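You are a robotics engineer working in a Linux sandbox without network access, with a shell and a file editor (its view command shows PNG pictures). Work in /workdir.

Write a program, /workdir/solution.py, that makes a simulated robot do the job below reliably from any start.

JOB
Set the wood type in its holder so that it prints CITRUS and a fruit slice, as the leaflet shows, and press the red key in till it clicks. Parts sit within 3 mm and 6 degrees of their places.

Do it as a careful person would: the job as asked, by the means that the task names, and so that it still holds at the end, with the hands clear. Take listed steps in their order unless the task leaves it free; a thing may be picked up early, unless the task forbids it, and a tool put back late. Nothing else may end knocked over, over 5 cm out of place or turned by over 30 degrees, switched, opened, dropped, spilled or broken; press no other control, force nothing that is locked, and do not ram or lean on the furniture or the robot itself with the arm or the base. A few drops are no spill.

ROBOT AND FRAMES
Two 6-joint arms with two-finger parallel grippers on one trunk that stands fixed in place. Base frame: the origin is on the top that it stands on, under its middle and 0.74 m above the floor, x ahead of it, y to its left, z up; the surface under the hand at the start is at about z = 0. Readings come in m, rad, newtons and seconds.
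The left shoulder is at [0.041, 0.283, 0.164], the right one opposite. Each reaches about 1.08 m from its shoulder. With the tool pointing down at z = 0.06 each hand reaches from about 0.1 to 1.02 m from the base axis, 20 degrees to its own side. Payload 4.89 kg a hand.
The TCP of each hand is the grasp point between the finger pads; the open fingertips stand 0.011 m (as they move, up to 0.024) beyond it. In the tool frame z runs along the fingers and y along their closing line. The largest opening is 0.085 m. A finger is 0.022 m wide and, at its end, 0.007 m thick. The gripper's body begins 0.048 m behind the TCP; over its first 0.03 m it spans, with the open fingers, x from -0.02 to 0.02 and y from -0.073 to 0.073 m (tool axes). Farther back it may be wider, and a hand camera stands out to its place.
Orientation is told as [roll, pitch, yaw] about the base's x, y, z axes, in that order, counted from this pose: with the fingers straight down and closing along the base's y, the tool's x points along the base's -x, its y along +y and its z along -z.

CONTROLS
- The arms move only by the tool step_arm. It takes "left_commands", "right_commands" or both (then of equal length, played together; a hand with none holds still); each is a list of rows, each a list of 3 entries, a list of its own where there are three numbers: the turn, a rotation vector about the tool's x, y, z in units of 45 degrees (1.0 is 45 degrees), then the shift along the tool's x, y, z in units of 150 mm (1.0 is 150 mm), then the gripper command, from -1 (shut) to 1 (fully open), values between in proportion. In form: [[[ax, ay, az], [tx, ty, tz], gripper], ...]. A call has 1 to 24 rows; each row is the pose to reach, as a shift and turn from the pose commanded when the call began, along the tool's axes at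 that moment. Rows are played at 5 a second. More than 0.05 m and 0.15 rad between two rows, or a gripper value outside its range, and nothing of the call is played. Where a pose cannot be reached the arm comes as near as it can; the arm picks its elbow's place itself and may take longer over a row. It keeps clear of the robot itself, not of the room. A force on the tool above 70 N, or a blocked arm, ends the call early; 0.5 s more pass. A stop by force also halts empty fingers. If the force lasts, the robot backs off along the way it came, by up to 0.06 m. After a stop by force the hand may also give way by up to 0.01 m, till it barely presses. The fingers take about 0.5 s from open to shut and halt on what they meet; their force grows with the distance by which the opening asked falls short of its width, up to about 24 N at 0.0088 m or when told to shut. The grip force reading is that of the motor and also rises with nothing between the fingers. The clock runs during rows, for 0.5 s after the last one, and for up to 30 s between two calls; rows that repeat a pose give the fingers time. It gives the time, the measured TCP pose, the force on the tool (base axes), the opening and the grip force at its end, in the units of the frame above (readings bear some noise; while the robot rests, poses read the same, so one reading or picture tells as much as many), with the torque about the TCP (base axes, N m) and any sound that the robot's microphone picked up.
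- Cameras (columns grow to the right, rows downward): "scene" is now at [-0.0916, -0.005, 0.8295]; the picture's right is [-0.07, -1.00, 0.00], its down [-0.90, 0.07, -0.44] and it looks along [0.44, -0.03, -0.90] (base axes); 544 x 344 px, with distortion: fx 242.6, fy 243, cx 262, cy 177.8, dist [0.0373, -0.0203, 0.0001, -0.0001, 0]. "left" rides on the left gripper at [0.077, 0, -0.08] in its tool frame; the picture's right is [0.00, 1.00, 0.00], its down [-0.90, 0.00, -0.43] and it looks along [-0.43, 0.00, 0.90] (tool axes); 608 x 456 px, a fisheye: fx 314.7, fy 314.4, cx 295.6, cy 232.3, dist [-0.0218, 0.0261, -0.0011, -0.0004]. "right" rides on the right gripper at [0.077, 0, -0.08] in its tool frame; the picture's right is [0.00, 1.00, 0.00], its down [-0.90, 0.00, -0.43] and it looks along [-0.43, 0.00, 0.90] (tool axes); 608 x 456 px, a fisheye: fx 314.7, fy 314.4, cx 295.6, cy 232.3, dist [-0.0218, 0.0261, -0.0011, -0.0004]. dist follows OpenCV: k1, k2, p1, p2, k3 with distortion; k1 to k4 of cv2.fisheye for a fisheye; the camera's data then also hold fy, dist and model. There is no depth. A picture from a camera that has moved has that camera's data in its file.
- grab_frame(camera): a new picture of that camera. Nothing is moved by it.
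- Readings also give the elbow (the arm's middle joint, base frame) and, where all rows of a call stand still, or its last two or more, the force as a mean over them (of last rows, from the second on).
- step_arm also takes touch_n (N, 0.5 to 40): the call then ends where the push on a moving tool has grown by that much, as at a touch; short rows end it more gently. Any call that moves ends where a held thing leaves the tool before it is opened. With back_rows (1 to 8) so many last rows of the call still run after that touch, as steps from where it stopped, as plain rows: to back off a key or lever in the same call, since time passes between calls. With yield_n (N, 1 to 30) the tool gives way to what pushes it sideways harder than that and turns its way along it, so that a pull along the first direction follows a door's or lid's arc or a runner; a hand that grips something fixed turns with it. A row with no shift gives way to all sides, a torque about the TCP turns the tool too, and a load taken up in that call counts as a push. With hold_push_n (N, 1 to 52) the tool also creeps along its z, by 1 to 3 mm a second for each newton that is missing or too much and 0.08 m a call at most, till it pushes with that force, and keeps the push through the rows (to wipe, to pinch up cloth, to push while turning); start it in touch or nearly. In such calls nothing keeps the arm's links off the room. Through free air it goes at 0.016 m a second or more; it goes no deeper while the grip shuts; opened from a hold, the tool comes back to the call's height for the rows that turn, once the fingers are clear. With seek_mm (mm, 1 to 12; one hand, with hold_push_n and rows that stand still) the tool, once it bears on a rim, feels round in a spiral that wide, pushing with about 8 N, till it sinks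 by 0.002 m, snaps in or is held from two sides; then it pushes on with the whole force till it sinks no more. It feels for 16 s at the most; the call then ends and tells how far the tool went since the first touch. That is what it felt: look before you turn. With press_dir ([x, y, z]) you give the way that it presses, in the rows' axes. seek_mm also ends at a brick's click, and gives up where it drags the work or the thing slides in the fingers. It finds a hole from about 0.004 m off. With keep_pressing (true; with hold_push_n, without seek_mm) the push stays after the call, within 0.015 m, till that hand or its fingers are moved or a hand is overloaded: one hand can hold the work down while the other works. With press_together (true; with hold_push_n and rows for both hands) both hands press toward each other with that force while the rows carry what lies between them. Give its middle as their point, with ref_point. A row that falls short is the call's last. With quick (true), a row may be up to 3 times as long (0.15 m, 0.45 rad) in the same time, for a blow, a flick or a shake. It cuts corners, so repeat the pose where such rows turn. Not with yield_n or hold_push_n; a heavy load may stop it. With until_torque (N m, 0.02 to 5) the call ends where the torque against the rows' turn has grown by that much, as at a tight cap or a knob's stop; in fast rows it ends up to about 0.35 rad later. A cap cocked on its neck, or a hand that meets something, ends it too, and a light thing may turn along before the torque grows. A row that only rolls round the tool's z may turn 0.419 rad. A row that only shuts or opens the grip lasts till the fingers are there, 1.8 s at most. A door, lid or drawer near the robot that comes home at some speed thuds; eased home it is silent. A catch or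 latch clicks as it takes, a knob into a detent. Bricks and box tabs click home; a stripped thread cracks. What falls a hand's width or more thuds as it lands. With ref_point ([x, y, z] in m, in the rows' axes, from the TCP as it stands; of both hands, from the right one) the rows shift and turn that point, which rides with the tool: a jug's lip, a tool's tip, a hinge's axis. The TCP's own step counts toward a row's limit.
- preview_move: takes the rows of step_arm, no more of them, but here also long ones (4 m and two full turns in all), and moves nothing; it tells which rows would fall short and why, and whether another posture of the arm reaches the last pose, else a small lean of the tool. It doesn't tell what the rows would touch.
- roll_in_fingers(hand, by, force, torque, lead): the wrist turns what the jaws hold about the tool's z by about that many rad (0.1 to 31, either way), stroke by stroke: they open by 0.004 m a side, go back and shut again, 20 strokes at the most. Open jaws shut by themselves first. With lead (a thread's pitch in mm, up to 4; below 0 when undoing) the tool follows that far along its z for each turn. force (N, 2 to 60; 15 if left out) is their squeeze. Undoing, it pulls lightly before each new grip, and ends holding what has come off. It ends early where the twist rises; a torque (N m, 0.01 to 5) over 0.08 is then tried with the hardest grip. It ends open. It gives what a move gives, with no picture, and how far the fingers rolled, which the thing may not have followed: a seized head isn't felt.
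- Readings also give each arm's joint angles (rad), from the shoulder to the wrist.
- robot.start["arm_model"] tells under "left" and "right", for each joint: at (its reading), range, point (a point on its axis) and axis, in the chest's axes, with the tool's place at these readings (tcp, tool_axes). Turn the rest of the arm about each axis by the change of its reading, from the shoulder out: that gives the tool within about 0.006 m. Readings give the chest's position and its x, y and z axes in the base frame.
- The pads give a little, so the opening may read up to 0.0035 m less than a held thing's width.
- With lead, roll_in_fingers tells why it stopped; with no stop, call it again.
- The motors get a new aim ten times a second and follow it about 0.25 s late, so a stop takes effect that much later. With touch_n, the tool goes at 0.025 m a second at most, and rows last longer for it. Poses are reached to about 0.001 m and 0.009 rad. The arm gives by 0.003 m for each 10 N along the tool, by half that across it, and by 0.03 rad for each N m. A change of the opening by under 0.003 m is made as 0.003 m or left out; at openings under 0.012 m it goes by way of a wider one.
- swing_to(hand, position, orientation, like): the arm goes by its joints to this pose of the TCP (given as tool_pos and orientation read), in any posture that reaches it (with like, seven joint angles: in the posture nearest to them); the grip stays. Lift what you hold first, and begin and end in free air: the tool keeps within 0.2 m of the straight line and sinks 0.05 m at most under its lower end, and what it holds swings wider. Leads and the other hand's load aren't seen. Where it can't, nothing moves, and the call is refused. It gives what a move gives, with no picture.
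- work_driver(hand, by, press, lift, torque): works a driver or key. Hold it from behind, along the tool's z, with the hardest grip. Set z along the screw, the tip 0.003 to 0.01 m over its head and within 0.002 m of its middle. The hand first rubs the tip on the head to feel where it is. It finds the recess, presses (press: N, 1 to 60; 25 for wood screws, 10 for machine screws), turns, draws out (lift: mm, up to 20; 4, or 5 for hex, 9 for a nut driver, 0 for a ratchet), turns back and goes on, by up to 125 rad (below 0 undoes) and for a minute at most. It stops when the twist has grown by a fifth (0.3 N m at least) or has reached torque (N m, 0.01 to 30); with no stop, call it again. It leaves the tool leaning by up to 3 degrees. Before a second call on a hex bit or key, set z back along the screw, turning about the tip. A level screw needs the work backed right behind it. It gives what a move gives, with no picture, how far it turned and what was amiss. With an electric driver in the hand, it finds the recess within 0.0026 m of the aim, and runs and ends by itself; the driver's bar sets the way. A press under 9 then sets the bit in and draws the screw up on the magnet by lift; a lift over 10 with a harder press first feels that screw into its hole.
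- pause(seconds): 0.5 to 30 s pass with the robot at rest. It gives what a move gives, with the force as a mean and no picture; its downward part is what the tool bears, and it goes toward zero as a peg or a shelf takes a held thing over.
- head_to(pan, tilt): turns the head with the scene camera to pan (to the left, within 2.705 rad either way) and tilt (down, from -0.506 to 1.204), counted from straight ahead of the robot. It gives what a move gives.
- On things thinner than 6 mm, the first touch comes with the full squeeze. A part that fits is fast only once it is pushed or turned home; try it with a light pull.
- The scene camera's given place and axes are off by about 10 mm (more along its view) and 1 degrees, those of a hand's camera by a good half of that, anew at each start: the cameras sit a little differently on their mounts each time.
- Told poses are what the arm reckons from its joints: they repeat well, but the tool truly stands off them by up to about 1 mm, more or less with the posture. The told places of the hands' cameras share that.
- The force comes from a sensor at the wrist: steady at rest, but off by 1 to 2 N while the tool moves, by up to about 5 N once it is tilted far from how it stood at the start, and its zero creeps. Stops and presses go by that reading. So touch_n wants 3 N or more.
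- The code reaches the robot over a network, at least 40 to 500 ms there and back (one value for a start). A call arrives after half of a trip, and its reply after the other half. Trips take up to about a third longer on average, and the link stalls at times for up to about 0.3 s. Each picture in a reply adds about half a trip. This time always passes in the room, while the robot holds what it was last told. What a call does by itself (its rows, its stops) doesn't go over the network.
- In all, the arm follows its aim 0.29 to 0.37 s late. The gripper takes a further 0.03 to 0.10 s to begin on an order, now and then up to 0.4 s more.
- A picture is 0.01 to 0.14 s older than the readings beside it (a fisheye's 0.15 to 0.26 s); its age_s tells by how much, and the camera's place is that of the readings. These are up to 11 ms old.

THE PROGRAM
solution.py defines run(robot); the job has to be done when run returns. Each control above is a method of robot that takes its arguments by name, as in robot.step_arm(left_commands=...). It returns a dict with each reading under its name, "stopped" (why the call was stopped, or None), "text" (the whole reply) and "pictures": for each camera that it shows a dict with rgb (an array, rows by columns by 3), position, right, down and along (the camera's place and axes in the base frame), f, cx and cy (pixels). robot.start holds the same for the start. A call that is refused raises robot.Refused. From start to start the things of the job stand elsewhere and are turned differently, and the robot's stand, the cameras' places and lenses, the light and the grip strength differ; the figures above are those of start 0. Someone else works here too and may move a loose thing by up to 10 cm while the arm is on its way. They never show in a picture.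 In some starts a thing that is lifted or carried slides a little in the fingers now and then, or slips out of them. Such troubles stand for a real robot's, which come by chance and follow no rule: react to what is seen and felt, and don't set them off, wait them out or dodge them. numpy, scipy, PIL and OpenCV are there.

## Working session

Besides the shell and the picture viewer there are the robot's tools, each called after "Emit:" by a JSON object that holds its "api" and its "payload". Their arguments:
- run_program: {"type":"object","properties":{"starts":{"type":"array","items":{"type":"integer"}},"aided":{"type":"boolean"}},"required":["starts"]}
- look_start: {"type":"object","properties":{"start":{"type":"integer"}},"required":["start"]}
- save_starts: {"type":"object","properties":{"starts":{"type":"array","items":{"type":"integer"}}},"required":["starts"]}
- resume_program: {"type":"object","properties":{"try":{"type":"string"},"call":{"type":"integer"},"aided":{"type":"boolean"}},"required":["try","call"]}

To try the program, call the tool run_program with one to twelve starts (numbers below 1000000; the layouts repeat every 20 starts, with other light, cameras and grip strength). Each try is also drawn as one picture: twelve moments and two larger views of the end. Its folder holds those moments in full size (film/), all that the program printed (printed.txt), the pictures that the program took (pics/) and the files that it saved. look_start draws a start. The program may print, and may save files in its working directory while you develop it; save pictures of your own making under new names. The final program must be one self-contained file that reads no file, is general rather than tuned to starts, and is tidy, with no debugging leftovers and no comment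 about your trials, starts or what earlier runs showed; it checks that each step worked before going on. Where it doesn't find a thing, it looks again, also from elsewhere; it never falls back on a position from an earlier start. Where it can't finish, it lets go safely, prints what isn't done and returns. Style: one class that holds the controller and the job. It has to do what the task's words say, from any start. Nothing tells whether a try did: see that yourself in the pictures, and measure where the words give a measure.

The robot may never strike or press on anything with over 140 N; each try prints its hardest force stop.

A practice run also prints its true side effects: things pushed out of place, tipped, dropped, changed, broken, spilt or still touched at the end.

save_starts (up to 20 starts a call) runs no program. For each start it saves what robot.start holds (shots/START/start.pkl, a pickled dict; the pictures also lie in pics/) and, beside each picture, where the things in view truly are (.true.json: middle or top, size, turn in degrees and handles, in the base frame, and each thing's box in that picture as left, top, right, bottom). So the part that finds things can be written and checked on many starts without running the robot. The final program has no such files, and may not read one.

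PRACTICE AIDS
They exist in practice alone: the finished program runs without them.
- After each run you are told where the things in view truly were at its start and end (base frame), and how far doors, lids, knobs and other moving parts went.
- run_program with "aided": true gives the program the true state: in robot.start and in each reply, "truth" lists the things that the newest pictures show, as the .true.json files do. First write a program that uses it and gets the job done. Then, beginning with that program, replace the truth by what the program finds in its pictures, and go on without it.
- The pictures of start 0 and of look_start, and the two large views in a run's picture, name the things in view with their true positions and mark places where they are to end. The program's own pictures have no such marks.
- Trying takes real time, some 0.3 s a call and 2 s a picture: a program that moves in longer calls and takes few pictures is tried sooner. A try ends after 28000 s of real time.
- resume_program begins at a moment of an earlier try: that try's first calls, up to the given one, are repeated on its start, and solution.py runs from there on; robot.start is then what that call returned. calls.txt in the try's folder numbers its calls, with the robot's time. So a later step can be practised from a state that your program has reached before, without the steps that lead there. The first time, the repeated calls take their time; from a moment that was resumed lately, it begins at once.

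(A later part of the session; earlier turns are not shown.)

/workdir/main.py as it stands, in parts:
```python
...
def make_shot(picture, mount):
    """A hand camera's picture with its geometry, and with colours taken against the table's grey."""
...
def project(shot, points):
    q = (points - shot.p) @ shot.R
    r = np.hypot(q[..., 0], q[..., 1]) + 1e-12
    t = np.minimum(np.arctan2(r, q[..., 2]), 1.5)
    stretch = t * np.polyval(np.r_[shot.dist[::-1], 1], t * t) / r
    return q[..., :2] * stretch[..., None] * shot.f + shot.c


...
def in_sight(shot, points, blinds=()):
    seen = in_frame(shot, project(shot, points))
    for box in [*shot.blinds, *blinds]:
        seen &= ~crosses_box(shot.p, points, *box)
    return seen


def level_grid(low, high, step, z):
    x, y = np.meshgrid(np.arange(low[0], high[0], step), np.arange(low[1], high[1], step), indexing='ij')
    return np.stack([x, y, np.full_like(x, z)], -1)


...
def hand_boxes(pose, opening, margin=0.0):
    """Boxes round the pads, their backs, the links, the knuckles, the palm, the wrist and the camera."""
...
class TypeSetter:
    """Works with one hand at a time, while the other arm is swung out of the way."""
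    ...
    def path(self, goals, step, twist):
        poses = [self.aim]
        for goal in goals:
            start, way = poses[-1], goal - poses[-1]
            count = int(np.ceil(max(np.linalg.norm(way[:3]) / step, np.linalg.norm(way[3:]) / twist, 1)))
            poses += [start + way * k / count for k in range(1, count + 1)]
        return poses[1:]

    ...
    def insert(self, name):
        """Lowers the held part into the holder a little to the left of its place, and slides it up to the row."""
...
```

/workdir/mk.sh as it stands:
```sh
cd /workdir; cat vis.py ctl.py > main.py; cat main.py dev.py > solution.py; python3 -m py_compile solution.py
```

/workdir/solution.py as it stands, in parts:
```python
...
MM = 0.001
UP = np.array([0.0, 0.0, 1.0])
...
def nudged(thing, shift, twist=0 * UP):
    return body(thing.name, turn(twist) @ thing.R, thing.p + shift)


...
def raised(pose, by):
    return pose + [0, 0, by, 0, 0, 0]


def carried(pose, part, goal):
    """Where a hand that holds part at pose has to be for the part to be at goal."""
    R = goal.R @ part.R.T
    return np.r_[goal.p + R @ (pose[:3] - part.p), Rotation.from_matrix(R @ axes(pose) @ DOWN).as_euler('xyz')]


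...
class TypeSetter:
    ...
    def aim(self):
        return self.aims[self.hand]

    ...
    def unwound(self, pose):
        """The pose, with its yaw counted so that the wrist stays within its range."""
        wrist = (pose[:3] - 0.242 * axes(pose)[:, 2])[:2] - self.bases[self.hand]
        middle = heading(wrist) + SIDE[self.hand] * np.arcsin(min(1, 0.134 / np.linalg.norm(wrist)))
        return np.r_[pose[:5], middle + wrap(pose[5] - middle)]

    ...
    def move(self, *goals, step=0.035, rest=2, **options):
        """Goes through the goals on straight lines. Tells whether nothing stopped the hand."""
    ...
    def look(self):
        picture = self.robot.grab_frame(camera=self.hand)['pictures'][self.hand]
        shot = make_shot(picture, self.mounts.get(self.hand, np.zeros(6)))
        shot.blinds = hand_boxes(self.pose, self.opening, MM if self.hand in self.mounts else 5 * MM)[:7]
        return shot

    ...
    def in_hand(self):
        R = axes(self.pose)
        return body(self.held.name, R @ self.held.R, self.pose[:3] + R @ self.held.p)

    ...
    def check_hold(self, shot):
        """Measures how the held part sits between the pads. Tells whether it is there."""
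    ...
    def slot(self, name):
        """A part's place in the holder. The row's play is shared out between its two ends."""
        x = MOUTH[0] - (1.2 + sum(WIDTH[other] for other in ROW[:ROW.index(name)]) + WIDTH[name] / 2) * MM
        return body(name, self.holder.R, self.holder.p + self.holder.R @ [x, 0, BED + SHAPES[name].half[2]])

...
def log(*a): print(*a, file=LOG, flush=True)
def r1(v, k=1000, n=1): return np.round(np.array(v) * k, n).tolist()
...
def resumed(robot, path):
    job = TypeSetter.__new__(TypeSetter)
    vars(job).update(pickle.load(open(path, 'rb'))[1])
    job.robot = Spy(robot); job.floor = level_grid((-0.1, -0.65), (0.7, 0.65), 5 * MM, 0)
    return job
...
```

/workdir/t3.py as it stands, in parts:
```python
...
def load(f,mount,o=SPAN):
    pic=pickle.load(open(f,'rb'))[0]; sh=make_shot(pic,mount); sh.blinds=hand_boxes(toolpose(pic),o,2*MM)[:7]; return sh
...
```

```bash
cd /workdir && cat runs/016_start0/log.txt | cut -c1-260; head -3 runs/015_start0/calls.txt | cut -c1-200; wc -l runs/015_start0/calls.txt
```

```text
[285.0, -148.2, 88.4, -0.0, -1.0, -266.0]
{'name': 'locking key', 'centre': [0.402, -0.346, 0.008], 'size': [0.016, 0.03, 0.02], 'yaw': 130.0, 'tilt': 90, 'foot_top_z': [0.0, 0.016]}
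      #1 t98.6 r n3 [285.0, -148.2, 88.3] [-0.1, -1.4, 94.3] o43.9 F[0.0, 0.4, -0.5] T[-0.06, 0.03, 0.0]   
      #2 t100.1 r n3 [285.0, -148.2, 88.3] [-0.1, -1.4, 94.3] o43.9 F[0.1, 0.2, -0.3] T[-0.04, 0.02, 0.01]   
{'name': 'locking key', 'centre': [0.402, -0.346, 0.008], 'size': [0.016, 0.03, 0.02], 'yaw': 130.0, 'tilt': 90, 'foot_top_z': [0.0, 0.016]}
< look shot s003 cpu0.0
      #4 t103.1 r n3 [285.0, -148.2, 88.3] [-0.1, -1.4, 94.3] o0.0 F[-0.1, 0.2, -0.4] T[-0.03, 0.01, 0.01]   
      #5 t107.6 r n24 [281.4, -99.1, 84.2] [0.1, -1.1, -149.3] o0.0 F[0.3, -0.5, 0.0] T[0.08, 0.03, 0.0]   ['right hand out of reach, approached as far as the arm can: row 18 (row 18: joint 6 at its end (1 is at the shoulder); short by 0.001 m and 0.105 rad)',
      #6 t108.8 r n24 [280.3, -97.9, 84.3] [0.4, -0.7, -148.8] o0.0 F[0.4, 0.1, -0.1] T[0.01, 0.05, 0.0]   ['right hand out of reach, approached as far as the arm can: row 1 (row 1: joint 6 at its end (1 is at the shoulder); short by 0.003 m and 0.122 rad)', (
      #7 t109.9 r n7 [280.3, -97.9, 84.3] [0.3, -0.7, -148.9] o0.0 F[0.3, 0.0, 0.1] T[0.02, 0.04, 0.01]   ['right hand out of reach, approached as far as the arm can: row 1 (row 1: joint 6 at its end (1 is at the shoulder); short by 0.003 m and 0.122 rad)', ('
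      #8 t115.7 r n24 [277.2, -51.9, 72.6] [0.5, -0.4, 156.4] o0.0 F[0.1, -0.3, 0.0] T[0.04, 0.02, 0.01] {'touch_n': 4}  
      #9 t121.4 r n24 [274.0, -4.8, 61.9] [0.0, 0.0, 101.4] o0.0 F[0.0, 0.0, 0.2] T[-0.01, -0.01, 0.0] {'touch_n': 4}  
      #10 t123.3 r n5 [273.5, 0.2, 61.0] [0.0, 0.4, 94.3] o0.0 F[0.3, -0.1, 0.2] T[0.03, 0.02, 0.02] {'touch_n': 4}  
      #11 t126.1 r n9 [273.5, 0.5, 55.0] [0.0, 0.3, 94.3] o0.0 F[-0.7, -1.1, 6.2] T[-0.01, 0.07, 0.03] {'hold_push_n': 5}  
      #12 t128.8 r n9 [273.5, 0.5, 55.0] [0.0, 0.3, 94.4] o0.0 F[-1.0, -2.0, 8.9] T[0.01, 0.12, 0.04] {'hold_push_n': 10}  
      #13 t131.6 r n9 [273.5, 0.4, 54.9] [0.0, 0.0, 94.4] o0.0 F[-2.6, -3.7, 17.0] T[0.01, 0.1, 0.01] {'hold_push_n': 15}  
      #14 t134.3 r n9 [273.5, 0.4, 54.9] [0.0, 0.0, 94.4] o0.0 F[-2.8, -4.4, 19.9] T[0.03, 0.14, 0.04] {'hold_push_n': 20}  
      #15 t137.1 r n9 [273.6, 0.3, 54.9] [0.0, 0.0, 94.4] o0.0 F[-3.8, -5.6, 25.4] T[0.03, 0.19, 0.06] {'hold_push_n': 25}  
      #16 t139.8 r n9 [273.6, 0.3, 54.9] [0.0, -0.1, 94.4] o0.0 F[-4.9, -6.9, 30.9] T[0.03, 0.18, 0.05] {'hold_push_n': 30}  
      #17 t142.6 r n9 [273.6, 0.3, 54.8] [0.0, -0.2, 94.4] o0.0 F[-6.5, -8.8, 38.9] T[0.04, 0.2, 0.07] {'hold_push_n': 40}  
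      #18 t145.3 r n9 [273.6, 0.3, 54.8] [0.0, -0.3, 94.4] o0.0 F[-8.9, -11.9, 52.4] T[0.01, 0.27, 0.06] {'hold_push_n': 50}  
      #19 t147.1 r n4 [273.7, 0.2, 66.0] [0.0, 0.2, 94.4] o0.0 F[-0.2, 0.5, -0.1] T[-0.05, -0.03, 0.01]   
      #20 t148.8 r n4 [273.5, 0.8, 88.3] [0.0, 0.2, 94.4] o0.0 F[0.0, 0.1, -0.5] T[-0.02, -0.01, 0.0]   
{'name': 'locking key', 'centre': [0.402, -0.346, 0.008], 'size': [0.016, 0.03, 0.02], 'yaw': 130.0, 'tilt': 90, 'foot_top_z': [0.0, 0.016]}
      #21 t153.6 r n17 [280.1, -78.3, 119.8] [0.0, 0.0, 0.1] o85.3 F[0.2, 0.3, 0.1] T[-0.04, 0.05, 0.0]   
< look shot s022 cpu0.0
1 1.6 s step_arm
2 3.7 s step_arm
3 9.5 s step_arm
321 runs/015_start0/calls.txt
```

Emit:
{"api": "resume_program", "payload": {"try": "015_start0", "call": 293, "aided": true}}

```text
start 0: the program ran to its end; ended at 521 s after 21 calls; force stops 0; side effects: none; picture: runs/017_start0/film.png
truly, at the start (base frame, m): letter c block middle [0.287, 0.096, 0.012], turned 159.0 degrees; letter i block middle [0.42, -0.209, 0.012], turned 40.0 degrees; letter t block middle [0.231, 0.115, 0.012], turned -38.0 degrees; letter r block middle [0.199, -0.053, 0.012], turned -125.0 degrees; letter u block middle [0.362, -0.194, 0.012], turned -86.0 degrees; letter s block middle [0.386, 0.022, 0.012], turned 147.0 degrees; fruit slice block middle [0.436, -0.045, 0.012], turned 94.0 degrees; locking key middle [0.402, -0.346, 0.008], turned 130.0 degrees; leaflet middle [0.59, -0.075, 0.133], turned -84.0 degrees; letter o block middle [0.313, 0.164, 0.012], turned -91.0 degrees; blue whole pan middle [0.398, -0.516, 0.006], turned -79.0 degrees; yellow whole pan middle [0.326, -0.439, 0.006], turned -94.0 degrees; letter e block middle [0.267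, -0.33, 0.012], turned -93.0 degrees
truly, at the end (base frame, m): letter c block middle [0.285, -0.151, 0.033], turned -86.0 degrees; letter i block middle [0.284, -0.134, 0.033], turned 94.0 degrees; letter t block middle [0.283, -0.118, 0.033], turned -86.0 degrees; letter r block middle [0.282, -0.097, 0.033], turned -86.0 degrees; letter u block middle [0.279, -0.074, 0.033], turned -86.0 degrees; letter s block middle [0.278, -0.053, 0.033], turned -86.0 degrees; fruit slice block middle [0.276, -0.029, 0.033], turned 4.0 degrees; locking key middle [0.276, -0.005, 0.035], turned 94.0 degrees; letter o block middle [0.313, 0.164, 0.012], turned -91.0 degrees; letter e block middle [0.267, -0.33, 0.012], turned -93.0 degrees; leaflet middle [0.59, -0.075, 0.133], turned -84.0 degrees; yellow whole pan middle [0.326, -0.439, 0.006], turned -94.0 degrees; pink whole pan middle [0.26, -0.444, 0.006], turned -83.0 degrees; orange whole pan middle [0.33, -0.493, 0.006], turned -94.0 degrees; purple whole pan middle [0.264, -0.498, 0.006], turned -91.0 degrees
```

```bash
cd /workdir && cat runs/017_start0/log.txt | cut -c1-260
```

```text
[274.0, -0.7, 68.8, 0.0, 0.0, -86.0]
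{'name': 'locking key', 'centre': [0.274, -0.005, 0.043], 'size': [0.016, 0.03, 0.02], 'yaw': 94.0, 'tilt': 0, 'foot_top_z': [0.033, 0.053]}
      #1 t482.6 r n3 [274.0, -0.7, 68.8] [0.0, 0.3, -85.9] o43.9 F[0.0, -0.1, 0.7] T[0.02, 0.01, 0.02]   
      #2 t484.3 r n4 [273.9, -0.9, 88.2] [0.0, 0.3, -85.9] o43.9 F[-0.1, -0.3, -0.4] T[0.05, 0.01, 0.01]   
{'name': 'locking key', 'centre': [0.276, -0.005, 0.035], 'size': [0.016, 0.03, 0.02], 'yaw': 94.0, 'tilt': 22, 'foot_top_z': [0.02, 0.05]}
< look shot s003 cpu0.0
      #4 t487.0 r n3 [274.0, -0.9, 88.1] [0.0, 0.3, -85.9] o0.0 F[-0.1, 0.0, -0.1] T[0.02, 0.01, 0.01]   
      #5 t488.6 r n3 [274.2, 1.3, 77.3] [0.0, 0.3, -85.9] o0.0 F[-0.2, -0.1, 0.8] T[0.02, -0.02, 0.04]   
      #6 t490.6 r n11 [274.5, 1.2, 72.0] [0.0, 0.3, -85.9] o0.0 F[0.3, -0.5, 1.2] T[0.08, 0.01, 0.03] {'touch_n': 4} stopped in row 6 (right hand): TOUCH 
      #7 t493.3 r n9 [274.5, 1.2, 72.0] [0.0, 0.3, -85.9] o0.0 F[-0.9, -1.4, 6.1] T[0.04, 0.04, 0.03] {'hold_push_n': 5}  
      #8 t496.1 r n9 [274.5, 1.2, 71.9] [0.0, 0.2, -85.9] o0.0 F[-1.7, -2.6, 11.5] T[-0.02, 0.09, 0.02] {'hold_push_n': 10}  
      #9 t498.8 r n9 [274.5, 1.3, 71.9] [-0.1, 0.1, -85.9] o0.0 F[-2.4, -3.3, 17.0] T[-0.07, 0.12, 0.03] {'hold_push_n': 15}  
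      #10 t501.5 r n9 [274.5, 1.3, 71.8] [-0.1, 0.0, -85.9] o0.0 F[-2.9, -3.8, 19.7] T[-0.08, 0.14, 0.04] {'hold_push_n': 20}  
      #11 t504.3 r n9 [274.5, 1.4, 71.8] [-0.2, 0.0, -85.9] o0.0 F[-4.0, -4.7, 24.9] T[-0.14, 0.16, 0.04] {'hold_push_n': 25}  
      #12 t507.0 r n9 [274.5, 1.4, 71.7] [-0.2, 0.0, -85.8] o0.0 F[-4.8, -5.6, 30.0] T[-0.21, 0.21, 0.03] {'hold_push_n': 30}  
      #13 t509.7 r n9 [274.5, 1.4, 71.6] [-0.2, -0.1, -85.8] o0.0 F[-6.5, -7.5, 40.7] T[-0.34, 0.28, 0.07] {'hold_push_n': 40}  
      #14 t512.5 r n9 [274.5, 1.5, 71.5] [-0.3, -0.2, -85.8] o0.0 F[-8.3, -9.3, 51.0] T[-0.44, 0.38, 0.05] {'hold_push_n': 50}  
      #15 t514.2 r n4 [274.2, 0.6, 82.5] [0.0, 0.2, -85.9] o0.0 F[-0.4, 0.2, 0.0] T[0.0, -0.05, 0.03]   
      #16 t515.8 r n3 [274.3, 0.6, 88.3] [0.0, 0.2, -85.9] o0.0 F[-0.2, -0.1, -0.1] T[0.01, -0.02, 0.04]   
{'name': 'locking key', 'centre': [0.276, -0.005, 0.035], 'size': [0.016, 0.03, 0.02], 'yaw': 94.0, 'tilt': 22, 'foot_top_z': [0.02, 0.05]}
      #17 t520.4 r n16 [280.6, -78.1, 120.1] [-0.1, 0.1, 0.3] o85.3 F[-0.4, 0.2, 0.2] T[-0.03, -0.07, 0.03]   
< look shot s018 cpu0.0
```

Emit:
{"api": "resume_program", "payload": {"try": "015_start0", "call": 296, "aided": true}}

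```text
start 0: the program ran to its end; ended at 525 s after 21 calls; force stops 0; side effects: none; picture: runs/018_start0/film.png
truly, at the start (base frame, m): letter c block middle [0.287, 0.096, 0.012], turned 159.0 degrees; letter i block middle [0.42, -0.209, 0.012], turned 40.0 degrees; letter t block middle [0.231, 0.115, 0.012], turned -38.0 degrees; letter r block middle [0.199, -0.053, 0.012], turned -125.0 degrees; letter u block middle [0.362, -0.194, 0.012], turned -86.0 degrees; letter s block middle [0.386, 0.022, 0.012], turned 147.0 degrees; fruit slice block middle [0.436, -0.045, 0.012], turned 94.0 degrees; locking key middle [0.402, -0.346, 0.008], turned 130.0 degrees; leaflet middle [0.59, -0.075, 0.133], turned -84.0 degrees; letter o block middle [0.313, 0.164, 0.012], turned -91.0 degrees; blue whole pan middle [0.398, -0.516, 0.006], turned -79.0 degrees; yellow whole pan middle [0.326, -0.439, 0.006], turned -94.0 degrees; letter e block middle [0.267, -0.33, 0.012], turned -93.0 degrees
truly, at the end (base frame, m): letter c block middle [0.285, -0.151, 0.033], turned -86.0 degrees; letter i block middle [0.284, -0.134, 0.033], turned 94.0 degrees; letter t block middle [0.283, -0.118, 0.033], turned -86.0 degrees; letter r block middle [0.282, -0.097, 0.033], turned -86.0 degrees; letter u block middle [0.279, -0.074, 0.033], turned -86.0 degrees; letter s block middle [0.278, -0.053, 0.033], turned -86.0 degrees; fruit slice block middle [0.276, -0.029, 0.033], turned 4.0 degrees; locking key middle [0.275, -0.004, 0.031], turned 94.0 degrees; letter o block middle [0.313, 0.164, 0.012], turned -91.0 degrees; letter e block middle [0.267, -0.33, 0.012], turned -93.0 degrees; leaflet middle [0.59, -0.075, 0.133], turned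 -84.0 degrees; yellow whole pan middle [0.326, -0.439, 0.006], turned -94.0 degrees; pink whole pan middle [0.26, -0.444, 0.006], turned -83.0 degrees; orange whole pan middle [0.33, -0.493, 0.006], turned -94.0 degrees; purple whole pan middle [0.264, -0.498, 0.006], turned -91.0 degrees
```

```bash
cd /workdir && cat runs/018_start0/log.txt | cut -c1-260
```

```text
[274.3, 0.2, 62.0, 0.0, 0.0, -86.0]
{'name': 'locking key', 'centre': [0.275, -0.004, 0.036], 'size': [0.016, 0.03, 0.02], 'yaw': 94.0, 'tilt': 1, 'foot_top_z': [0.026, 0.046]}
      #1 t486.5 r n3 [274.4, 0.3, 62.9] [0.0, 0.4, -85.9] o43.9 F[-0.2, -0.1, 0.5] T[0.03, -0.02, 0.01]   
      #2 t488.3 r n4 [274.3, 0.4, 88.8] [0.0, 0.4, -85.9] o43.9 F[0.0, -0.4, -0.3] T[0.08, -0.02, 0.03]   
{'name': 'locking key', 'centre': [0.275, -0.004, 0.036], 'size': [0.016, 0.03, 0.02], 'yaw': 94.0, 'tilt': 1, 'foot_top_z': [0.026, 0.046]}
< look shot s003 cpu0.1
      #4 t491.2 r n3 [274.3, 0.4, 88.7] [0.0, 0.4, -85.8] o0.0 F[0.1, -0.5, -0.1] T[0.09, 0.01, 0.02]   
      #5 t492.7 r n3 [274.5, 0.6, 78.1] [0.0, -0.1, -85.8] o0.0 F[0.2, 0.0, 0.3] T[0.0, 0.04, 0.03]   
      #6 t494.9 r n11 [274.4, 0.6, 70.3] [0.0, -0.1, -85.8] o0.0 F[-0.2, -0.1, 1.4] T[0.05, -0.01, 0.02] {'touch_n': 4} stopped in row 7 (right hand): TOUCH 
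      #7 t497.6 r n9 [274.4, 0.7, 70.2] [0.0, -0.2, -85.8] o0.0 F[-1.0, -1.1, 6.3] T[-0.01, 0.01, 0.04] {'hold_push_n': 5}  
      #8 t500.4 r n9 [274.7, 0.8, 69.6] [0.0, 0.0, -85.8] o0.0 F[-1.9, 0.5, 8.4] T[0.02, -0.01, 0.04] {'hold_push_n': 10}  
      #9 t503.1 r n9 [274.7, 0.9, 68.5] [0.0, -0.2, -85.8] o0.0 F[-2.4, -3.1, 14.5] T[-0.1, 0.05, 0.02] {'hold_push_n': 15}  
      #10 t505.8 r n9 [274.6, 0.8, 64.9] [0.0, -0.2, -85.8] o0.0 F[-4.1, -4.9, 22.3] T[-0.13, 0.11, 0.03] {'hold_push_n': 20}  ['heard: snap', ('heard', 'snap')]
      #11 t508.6 r n9 [274.6, 0.8, 64.9] [0.0, -0.2, -85.8] o0.0 F[-5.0, -5.6, 25.0] T[-0.13, 0.08, 0.01] {'hold_push_n': 25}  
      #12 t511.3 r n9 [274.6, 0.8, 64.9] [0.0, -0.3, -85.8] o0.0 F[-5.9, -6.3, 30.2] T[-0.22, 0.12, 0.02] {'hold_push_n': 30}  
      #13 t514.0 r n9 [274.7, 0.8, 64.8] [0.1, -0.3, -85.8] o0.0 F[-7.5, -7.9, 38.8] T[-0.31, 0.15, 0.02] {'hold_push_n': 40}  
      #14 t516.8 r n9 [274.7, 0.9, 64.7] [0.1, -0.4, -85.8] o0.0 F[-9.7, -10.3, 51.5] T[-0.4, 0.21, -0.01] {'hold_push_n': 50}  
      #15 t518.6 r n4 [274.2, 0.3, 76.3] [0.0, -0.1, -85.8] o0.0 F[-0.3, -0.4, 0.1] T[0.07, -0.04, 0.02]   
      #16 t520.1 r n3 [274.2, 0.1, 88.1] [0.0, -0.1, -85.8] o0.0 F[-0.4, -0.5, 0.3] T[0.07, -0.05, 0.03]   
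{'name': 'locking key', 'centre': [0.275, -0.004, 0.031], 'size': [0.016, 0.03, 0.02], 'yaw': 94.0, 'tilt': 0, 'foot_top_z': [0.021, 0.041]}
      #17 t524.8 r n16 [281.1, -78.7, 119.8] [0.3, 0.3, 0.2] o85.3 F[-0.1, 0.2, 0.5] T[-0.01, -0.02, 0.03]   
< look shot s018 cpu0.0
```

```bash
cd /workdir && cat > v/key1.py <<'E'
import pickle,sys,numpy as np,cv2
sys.path.insert(0,'/workdir')
from main import *
tiles=[]
for f in ['015_start0/s013','015_start0/s043','015_start0/s027','015_start0/s019','015_start0/s033','015_start0/s007','015_start0/s048','015_start0/s035']:
    pic,st=pickle.load(open('runs/'+f+'.pkl','rb'))
    rgb=pic['rgb']; r=rgb.astype(int)
    m=((r[...,0]-r[...,1])>70)&((r[...,0]-r[...,2])>70)&(r[...,1]<110)
    lab,n=ndimage.label(m); k=np.bincount(lab.ravel())[1:].argmax()+1
    y,x=[int(v) for v in ndimage.center_of_mass(lab==k)]
    t=rgb[max(0,y-60):y+60,max(0,x-60):x+60]
    t=cv2.resize(t,(360,360),interpolation=cv2.INTER_CUBIC)
    cv2.putText(t,f[-4:],(5,20),0,0.7,(255,255,255),2)
    tiles.append(t)
im=np.vstack([np.hstack(tiles[:4]),np.hstack(tiles[4:])])
cv2.imwrite('v/key1.png',im[...,::-1])
E
python3 v/key1.py
```

```text
(no output)
```

View /workdir/v/key1.png

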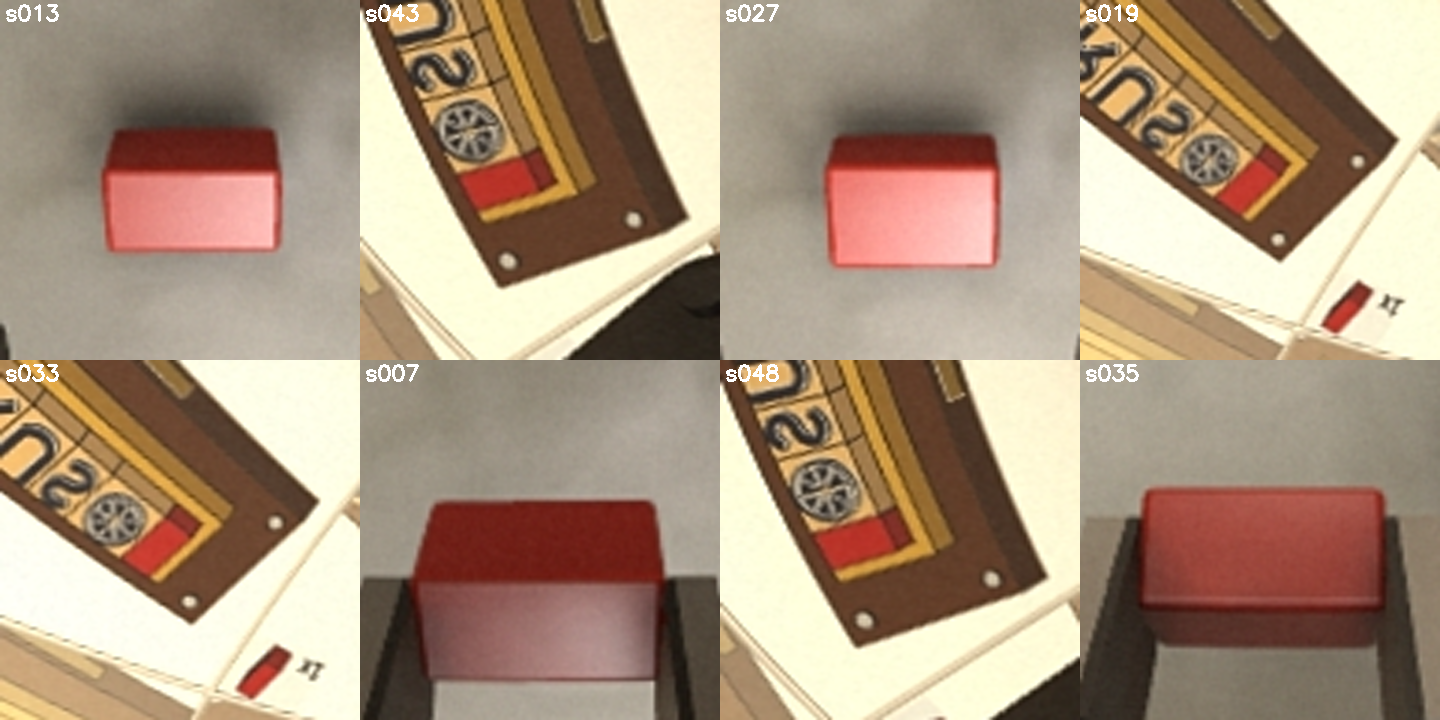

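```bash
cd /workdir && cat > v/key1.py <<'E'
import pickle,sys,numpy as np,cv2
sys.path.insert(0,'/workdir')
from main import *
tiles=[]
for f,lab_ in [('015_start0/s013','down table'),('015_start0/s043','up table'),('015_start0/s027','lying'),('015_start0/s007','down held'),('015_start0/s048','up held'),('015_start0/s019','down tip-35'),('015_start0/s021','lying 55'),('015_start0/s033','lying -35'),('015_start0/s035','up 55')]:
    pic,st=pickle.load(open('runs/'+f+'.pkl','rb'))
    rgb=pic['rgb']; r=rgb.astype(int)
    m=((r[...,0]-r[...,1])>40)&((r[...,0]-r[...,2])>40)&(np.abs(r[...,1]-r[...,2])<22)
    m[:,:240]=0; m[:,360:]=0
    lab,n=ndimage.label(m); k=np.bincount(lab.ravel())[1:].argmax()+1
    y,x=[int(v) for v in ndimage.center_of_mass(lab==k)]
    t=rgb[max(0,y-45):y+45,max(0,x-55):x+55]
    t=cv2.resize(t,(440,360),interpolation=cv2.INTER_LANCZOS4)
    cv2.putText(t,f[-4:]+' '+lab_,(5,20),0,0.7,(255,255,255),2)
    tiles.append(t)
im=np.vstack([np.hstack(tiles[:3]),np.hstack(tiles[3:6]),np.hstack(tiles[6:])])
cv2.imwrite('v/key1.png',im[...,::-1])
E
python3 v/key1.py
```

```text
(no output)
```

View /workdir/v/key1.png

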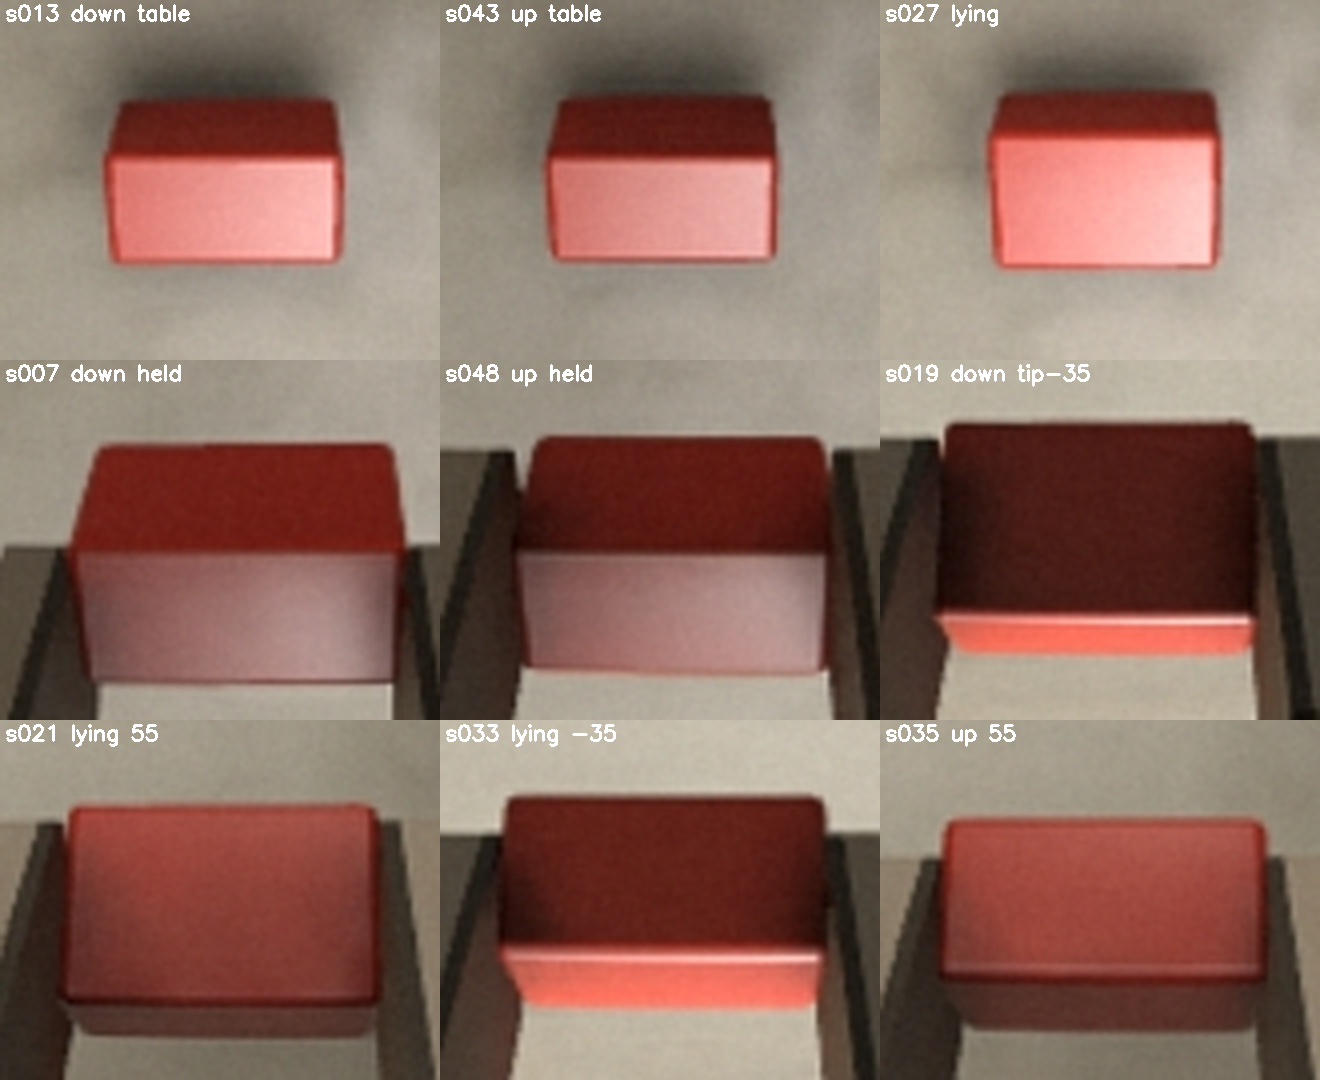

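```bash
cd /workdir
grep -n "s131" -B8 -A12 runs/010_start0/log.txt | cut -c1-200; sh mk.sh && cat >> solution.py <<'E'
def run(robot):
    job=resumed(robot,'/workdir/runs/010_start0/s131.pkl')
    job.held.p[1]=0
    job.holder.p[0]=0.2798
    along, across = job.holder.R[:, 0], job.holder.R[:, 1]
    name='U'
    def above(off):
        job.move(np.r_[job.aim[:2],0.070,job.aim[3:]],step=0.01)
        goal=nudged(job.slot(name), -3*MM*along + 0.0115*UP+off*MM*across)
        pose=job.unwound(carried(job.pose,job.in_hand(),goal)); pose[3:5]=0
        job.move(pose,step=0.005)
        log('OFF',off,'rel',r1((job.in_hand().p-job.slot(name).p)@job.holder.R,n=2))
    for off in (0,0.7,-0.7,1.3,-1.3,2,-2):
        above(off)
        job.move(raised(job.aim,-0.011),step=0.002,touch_n=12)
        log('  rel',r1((job.in_hand().p-job.slot(name).p)@job.holder.R,n=2))
    for off in (0,1.3,-1.3,2.2,-2.2):
        above(off)
        job.move(job.aim,rest=1,hold_push_n=8,seek_mm=3)
        job.aims['right']=job.pose
        log('  rel',r1((job.in_hand().p-job.slot(name).p)@job.holder.R,n=2), job.reply['stopped'])
    above(0)
    job.check_hold(job.look())
E
```

```text
179-< check_hold True U@[1.3, 0.2, 24.8]/[180.0, 0.3, -0.1] cpu0.1
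180-< pick_up True  cpu0.1
181-> insert U
182-      #128 t200.2 r n7 [279.4, -69.1, 88.1] [-0.1, -0.3, 94.0] o29.9 F[0.3, -0.3, 0.2] T[0.04, 0.05, 0.04]   
183-< look shot s129 cpu0.0
184-< check_hold True U@[1.4, 0.4, 24.5]/[-180.0, -0.2, -0.1] cpu0.1
185-< sight_holder True holder@[279.7, -78.3, 0.0]/[0.0, 0.0, -85.7] su0.98 cpu0.0
186-      #130 t202.5 r n4 [279.5, -69.1, 68.4] [0.0, 0.3, 94.0] o29.9 F[0.1, 0.0, 0.3] T[0.01, -0.02, 0.03]   
187:< look shot s131 cpu0.0
188-< check_hold False U@[1.4, 0.4, 24.5]/[-180.0, -0.2, -0.1] cpu0.1
189-< sight_holder True holder@[279.8, -78.2, 0.0]/[0.0, 0.0, -85.7] su0.93 cpu0.0
190-< line_up None rel [-2.43, 0.01, 13.08][0.0, -0.1, -0.1] cpu0.0
191-      #132 t204.6 r n8 [279.7, -68.7, 65.4] [0.0, 0.2, 94.0] o29.9 F[-0.1, 0.1, 0.6] T[0.02, 0.01, 0.03] {'touch_n': 4} stopped in row 4 (right hand): the force on the tool changed by as much as w
192-      #133 t206.2 r n3 [279.6, -68.9, 68.4] [0.0, 0.2, 94.5] o29.9 F[0.2, -0.3, -0.2] T[0.06, 0.04, 0.01]   
193-< line_up None rel [-2.67, 0.14, 13.07][0.0, 0.0, 0.3] cpu0.0
194-      #134 t207.8 r n8 [279.7, -68.7, 65.6] [0.0, 0.2, 94.5] o29.9 F[0.5, 0.1, 0.3] T[-0.02, 0.06, 0.03] {'touch_n': 4} stopped in row 4 (right hand): the force on the tool changed by as much as w
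195-      #135 t209.3 r n3 [278.9, -68.7, 68.5] [0.0, 0.2, 94.0] o29.9 F[0.0, 0.1, -0.2] T[0.02, 0.03, 0.01]   
196-      #136 t210.7 r n2 [280.0, -68.6, 68.4] [0.0, 0.2, 94.0] o29.9 F[0.6, 0.0, -0.3] T[0.02, 0.1, 0.02]   
197-< line_up None rel [-2.94, 0.54, 13.07][0.0, 0.0, -0.2] cpu0.0
198-      #137 t212.2 r n8 [280.3, -68.4, 65.8] [0.0, 0.2, 94.0] o29.9 F[0.0, -0.4, 0.4] T[0.07, 0.06, 0.04] {'touch_n': 4} stopped in row 4 (right hand): the force on the tool changed by as much as w
199-      #138 t213.7 r n3 [279.1, -69.4, 67.8] [0.0, 0.2, 94.5] o29.9 F[0.4, -0.1, 0.0] T[0.02, 0.06, 0.02]   
```

Emit:
{"api": "resume_program", "payload": {"try": "010_start0", "call": 131}}

```text
start 0: the program ran to its end; ended at 288 s after 39 calls; force stops 0; side effects: type u is still touched; picture: runs/019_start0/film.png
truly, at the start (base frame, m): letter c block middle [0.287, 0.096, 0.012], turned 159.0 degrees; letter i block middle [0.42, -0.209, 0.012], turned 40.0 degrees; letter t block middle [0.231, 0.115, 0.012], turned -38.0 degrees; letter r block middle [0.199, -0.053, 0.012], turned -125.0 degrees; letter u block middle [0.362, -0.194, 0.012], turned -86.0 degrees; letter s block middle [0.386, 0.022, 0.012], turned 147.0 degrees; fruit slice block middle [0.436, -0.045, 0.012], turned 94.0 degrees; locking key middle [0.402, -0.346, 0.008], turned 130.0 degrees; leaflet middle [0.59, -0.075, 0.133], turned -84.0 degrees; letter o block middle [0.313, 0.164, 0.012], turned -91.0 degrees; blue whole pan middle [0.398, -0.516, 0.006], turned -79.0 degrees; yellow whole pan middle [0.326, -0.439, 0.006], turned -94.0 degrees; letter e block middle [0.267, -0.33, 0.012], turned -93.0 degrees
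truly, at the end (base frame, m): letter c block middle [0.285, -0.151, 0.033], turned -86.0 degrees; letter i block middle [0.284, -0.134, 0.033], turned 94.0 degrees; letter t block middle [0.283, -0.118, 0.033], turned -86.0 degrees; letter r block middle [0.282, -0.096, 0.033], turned -86.0 degrees; letter u block middle [0.279, -0.07, 0.046], turned -86.0 degrees; letter s block middle [0.386, 0.022, 0.012], turned 147.0 degrees; fruit slice block middle [0.436, -0.045, 0.012], turned 94.0 degrees; locking key middle [0.402, -0.346, 0.008], turned 130.0 degrees; letter o block middle [0.313, 0.164, 0.012], turned -91.0 degrees; letter e block middle [0.267, -0.33, 0.012], turned -93.0 degrees; leaflet middle [0.59, -0.075, 0.133], turned -84.0 degrees; yellow whole pan middle [0.326, -0.439, 0.006], turned -94.0 degrees; pink whole pan middle [0.26, -0.444, 0.006], turned -83.0 degrees; orange whole pan middle [0.33, -0.493, 0.006], turned -94.0 degrees; purple whole pan middle [0.264, -0.498, 0.006], turned -91.0 degrees
```

```bash
cd /workdir && cat runs/019_start0/log.txt | cut -c1-460
```

```text
      #1 t204.5 r n3 [279.5, -69.0, 70.3] [0.0, 0.2, 94.0] o29.9 F[0.3, -0.1, 0.5] T[0.02, 0.05, 0.03]   
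      #2 t206.1 r n3 [279.7, -68.8, 66.6] [-0.1, -0.2, 94.4] o29.9 F[0.3, -0.1, 0.3] T[0.03, 0.06, 0.03]   
OFF 0 rel [-3.04, 0.67, 11.26]
      #3 t208.7 r n8 [279.2, -69.0, 56.4] [-0.1, -0.2, 94.4] o29.9 F[0.1, -0.3, 1.5] T[0.01, 0.02, 0.02] {'touch_n': 12}  
  rel [-2.88, 0.16, 1.06]
      #4 t210.4 r n4 [279.2, -68.8, 70.1] [-0.1, -0.2, 94.4] o29.9 F[0.6, 0.0, -0.1] T[0.01, 0.09, -0.01]   
      #5 t212.0 r n3 [280.0, -68.9, 67.0] [-0.1, -0.2, 94.4] o29.9 F[0.4, -0.2, 0.2] T[0.03, 0.05, 0.02]   
OFF 0.7 rel [-2.92, 0.96, 11.66]
      #6 t213.8 r n8 [278.8, -68.9, 63.8] [0.1, -0.2, 94.3] o29.9 F[-1.5, -0.3, -0.6] T[0.03, 0.1, -0.01] {'touch_n': 12} stopped in row 5 (right hand): TOUCH 
  rel [-3.03, -0.34, 8.46]
      #7 t215.4 r n3 [279.6, -69.0, 70.6] [-0.1, -0.2, 94.4] o29.9 F[0.2, 0.3, -0.3] T[-0.03, 0.03, 0.02]   
      #8 t216.9 r n3 [279.3, -68.0, 67.6] [0.0, 0.3, 94.0] o29.9 F[0.6, 0.0, 0.2] T[0.01, 0.09, 0.01]   
OFF -0.7 rel [-3.67, 0.27, 12.28]
      #9 t219.0 r n8 [278.8, -68.1, 64.0] [0.0, 0.2, 94.0] o29.9 F[-0.2, 0.0, 0.1] T[0.01, 0.04, 0.03] {'touch_n': 12} stopped in row 6 (right hand): TOUCH 
  rel [-3.66, -0.23, 8.67]
      #10 t220.5 r n3 [278.9, -68.3, 69.6] [0.0, 0.3, 94.0] o29.9 F[0.2, -0.2, -0.4] T[0.05, 0.02, 0.01]   
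      #11 t222.0 r n3 [280.9, -68.3, 66.5] [0.0, 0.3, 94.0] o29.9 F[-0.1, -0.5, 0.3] T[0.09, 0.0, 0.03]   
OFF 1.3 rel [-3.25, 1.84, 11.18]
      #12 t223.8 r n8 [281.0, -68.6, 64.9] [0.0, 0.3, 94.0] o29.9 F[0.2, 0.1, 0.5] T[0.01, 0.03, 0.03] {'touch_n': 12} stopped in row 5 (right hand): TOUCH 
  rel [-2.94, 1.92, 9.58]
      #13 t225.4 r n3 [281.0, -68.3, 69.9] [0.0, 0.3, 94.0] o29.9 F[0.3, -0.2, 0.0] T[0.05, 0.05, 0.0]   
      #14 t226.9 r n3 [277.6, -68.9, 66.8] [-0.1, -0.2, 94.5] o29.9 F[0.2, -0.1, 0.2] T[0.02, 0.02, 0.02]   
OFF -1.3 rel [-3.12, -1.43, 11.46]
      #15 t229.5 r n8 [278.7, -69.3, 56.5] [-0.3, -0.3, 94.4] o29.9 F[4.5, 1.9, 2.0] T[0.03, -0.06, -0.04] {'touch_n': 12}  
  rel [-2.66, -0.29, 1.16]
      #16 t231.2 r n4 [277.5, -69.3, 69.7] [-0.1, -0.2, 94.5] o29.9 F[0.5, -0.1, -0.4] T[0.0, 0.08, 0.01]   
      #17 t232.7 r n3 [281.1, -69.1, 67.1] [-0.1, -0.2, 94.5] o29.9 F[0.2, 0.1, 0.4] T[-0.01, 0.04, 0.03]   
OFF 2 rel [-2.66, 2.05, 11.76]
      #18 t234.7 r n8 [281.1, -69.0, 64.4] [-0.1, -0.2, 94.5] o30.3 F[-0.1, -0.1, 0.9] T[0.01, -0.01, 0.03] {'touch_n': 12} stopped in row 6 (right hand): TOUCH 
  rel [-2.76, 2.05, 9.06]
      #19 t236.2 r n3 [280.9, -68.9, 70.4] [-0.1, -0.2, 94.5] o30.3 F[0.4, -0.1, -0.2] T[0.01, 0.06, 0.01]   
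      #20 t238.0 r n4 [277.0, -68.6, 67.5] [-0.1, -0.2, 94.0] o30.3 F[0.3, -0.1, 0.2] T[0.01, 0.05, 0.02]   
OFF -2 rel [-3.44, -2.04, 12.16]
      #21 t240.2 r n8 [279.2, -68.2, 62.5] [0.0, -0.1, 94.0] o29.9 F[0.9, -0.2, -0.4] T[0.02, 0.0, 0.03] {'touch_n': 12} stopped in row 7 (right hand): TOUCH 
  rel [-3.65, 0.16, 7.17]
      #22 t241.8 r n3 [279.1, -68.4, 70.1] [0.0, -0.1, 93.9] o29.9 F[0.2, 0.1, -0.3] T[0.01, 0.03, 0.04]   
      #23 t243.3 r n3 [279.3, -68.2, 66.9] [0.0, -0.1, 93.9] o29.9 F[0.0, -0.3, 0.5] T[0.04, -0.01, 0.02]   
OFF 0 rel [-3.64, 0.25, 11.57]
      #24 t249.1 r n2 [279.7, -66.8, 54.7] [0.2, -0.2, 94.4] o29.9 F[-0.6, -0.8, 0.7] T[0.06, 0.02, 0.0] {'hold_push_n': 8, 'seek_mm': 3} stopped in row 2 (right hand): it sank and bears again, or is held from two sides ['the right tool went since the first touch: [0.0002, 0.0022, 0.0001]', ('the right tool went since the first touch', [0.0002, 0.0022, 0.0001])]
  rel [-5.03, 0.7, -0.64] stopped in row 2 (right hand): it sank and bears again, or is held from two sides; the commanded pose is now the measured one
      #25 t250.8 r n4 [279.3, -66.9, 69.7] [0.2, -0.2, 94.5] o29.9 F[0.0, 0.2, -0.2] T[-0.01, 0.0, 0.01]   
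      #26 t252.3 r n3 [280.8, -68.7, 66.6] [0.2, -0.2, 94.5] o29.9 F[0.2, -0.3, 0.1] T[0.06, 0.03, 0.02]   
OFF 1.3 rel [-3.05, 1.65, 11.26]
      #27 t256.4 r n2 [279.3, -68.7, 54.7] [0.0, 0.0, 94.3] o29.9 F[0.0, -0.2, 1.0] T[0.0, 0.04, 0.02] {'hold_push_n': 8, 'seek_mm': 3} stopped in row 2 (right hand): it sank and bears again, or is held from two sides ['the right tool went since the first touch: [-0.0012, -0.0002, -0.009]', ('the right tool went since the first touch', [-0.0012, -0.0002, -0.009])]
  rel [-3.09, 0.23, -0.63] stopped in row 2 (right hand): it sank and bears again, or is held from two sides; the commanded pose is now the measured one
      #28 t258.1 r n4 [279.4, -68.7, 69.7] [0.0, 0.0, 94.3] o29.9 F[0.1, -0.2, -0.5] T[0.02, 0.03, 0.03]   
      #29 t259.7 r n3 [278.3, -68.8, 66.5] [-0.1, 0.0, 94.3] o29.9 F[0.1, 0.0, 0.0] T[0.01, 0.03, 0.03]   
OFF -1.3 rel [-3.07, -0.73, 11.17]
      #30 t266.2 r n2 [279.5, -68.1, 54.6] [0.2, -0.2, 94.2] o29.9 F[0.2, -0.9, 1.0] T[0.04, 0.06, 0.0] {'hold_push_n': 8, 'seek_mm': 3} stopped in row 2 (right hand): it sank and bears again, or is held from two sides ['the right tool went since the first touch: [0.0007, 0.0001, 0.0001]', ('the right tool went since the first touch', [0.0007, 0.0001, 0.0001])]
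  rel [-3.78, 0.39, -0.74] stopped in row 2 (right hand): it sank and bears again, or is held from two sides; the commanded pose is now the measured one
      #31 t267.9 r n4 [279.4, -68.0, 70.0] [0.2, -0.3, 94.3] o29.9 F[0.0, -0.3, -0.5] T[0.05, -0.01, -0.01]   
      #32 t269.5 r n3 [281.7, -68.2, 66.8] [0.2, -0.3, 94.3] o29.9 F[-0.4, 0.1, -0.1] T[-0.01, -0.05, 0.02]   
OFF 2.2 rel [-3.53, 2.58, 11.46]
      #33 t274.7 r n2 [279.4, -67.7, 54.5] [0.0, 0.0, 94.3] o29.9 F[0.3, -0.4, 0.9] T[0.03, 0.03, 0.03] {'hold_push_n': 8, 'seek_mm': 3} stopped in row 2 (right hand): it sank and bears again, or is held from two sides ['the right tool went since the first touch: [-0.0024, 0.0003, -0.0087]', ('the right tool went since the first touch', [-0.0024, 0.0003, -0.0087])]
  rel [-4.08, 0.4, -0.83] stopped in row 2 (right hand): it sank and bears again, or is held from two sides; the commanded pose is now the measured one
      #34 t276.4 r n4 [279.3, -67.7, 70.2] [0.1, 0.1, 94.3] o29.9 F[0.1, -0.1, -0.3] T[0.02, 0.03, 0.01]   
      #35 t278.0 r n3 [276.9, -68.8, 66.9] [0.1, 0.0, 94.3] o29.9 F[0.5, -0.2, 0.3] T[0.04, 0.07, 0.02]   
OFF -2.2 rel [-3.18, -2.22, 11.57]
      #36 t283.9 r n2 [279.2, -67.4, 54.7] [0.0, 0.0, 94.3] o29.9 F[0.4, -0.3, 1.1] T[0.06, 0.01, 0.02] {'hold_push_n': 8, 'seek_mm': 3} stopped in row 2 (right hand): it sank and bears again, or is held from two sides ['the right tool went since the first touch: [0.0017, 0.0014, -0.0086]', ('the right tool went since the first touch', [0.0017, 0.0014, -0.0086])]
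  rel [-4.4, 0.22, -0.63] stopped in row 2 (right hand): it sank and bears again, or is held from two sides; the commanded pose is now the measured one
      #37 t285.7 r n4 [279.1, -67.3, 70.1] [0.1, 0.1, 94.3] o29.9 F[0.0, 0.0, -0.4] T[0.02, 0.01, 0.02]   
      #38 t287.3 r n3 [279.0, -68.3, 66.8] [0.1, 0.0, 94.3] o29.9 F[0.3, -0.1, -0.1] T[0.04, 0.04, 0.03]   
OFF 0 rel [-3.52, -0.09, 11.47]
< look shot s039 cpu0.0
< check_hold False U@[1.4, 0.0, 24.5]/[-180.0, -0.2, -0.1] cpu0.1
```

```bash
cd /workdir && cat > v/show.py <<'E'
import pickle,sys,numpy as np,cv2
sys.path.insert(0,'/workdir')
import main
from main import *
def load(f):
    pic,st=pickle.load(open('/workdir/runs/'+f+'.pkl','rb'))
    job=TypeSetter.__new__(TypeSetter); vars(job).update(st)
    job.floor = level_grid((-0.1, -0.65), (0.7, 0.65), 5 * MM, 0)
    shot=make_shot(pic,job.mounts.get(job.hand,np.zeros(6))); shot.rgb=pic['rgb']
    shot.blinds = hand_boxes(job.pose, job.opening, MM)[:7]
    return job,shot
def crop(shot,centre,parts=(),half=60,zoom=4,label='',edges_of=None,blinds=()):
    c=project(shot,np.array(centre)); x0,y0=int(c[0])-half,int(c[1])-half
    pad=cv2.copyMakeBorder(np.asarray(shot.rgb,np.uint8),400,400,400,400,cv2.BORDER_CONSTANT)
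    t=cv2.resize(pad[y0+400:y0+400+2*half,x0+400:x0+400+2*half],None,fx=zoom,fy=zoom,interpolation=cv2.INTER_CUBIC)
    for part in parts:
        for ch,pts,_,_ in (edges_of or part_edges)(part,shot):
            w=pts@part.R.T+part.p
            if not len(w): continue
            w=w[in_sight(shot,w,blinds)]
            for p in project(shot,w):
                cv2.circle(t,(int((p[0]-x0+0.5)*zoom),int((p[1]-y0+0.5)*zoom)),1,{'light':(0,255,0),'warm':(0,128,255),'lit':(255,0,255),'red':(0,255,255)}[ch],-1)
    cv2.putText(t,label,(5,20),0,0.6,(255,255,255),2)
    return t
def sheet(tiles,n,name):
    while len(tiles)%n: tiles.append(tiles[0]*0)
    cv2.imwrite('/workdir/v/'+name+'.png',np.vstack([np.hstack(tiles[i:i+n]) for i in range(0,len(tiles),n)])[...,::-1])
E
cat > v/a1.py <<'E'
from show import *
T=[]
for s in ('s127','s129','s131','s166','s186','s221'):
    job,shot=load('010_start0/'+s); p=job.in_hand()
    T.append(crop(shot,p.p,[p],half=55,label=s))
sheet(T,3,'a1')
E
cd v && python3 a1.py
```

```text
(no output)
```

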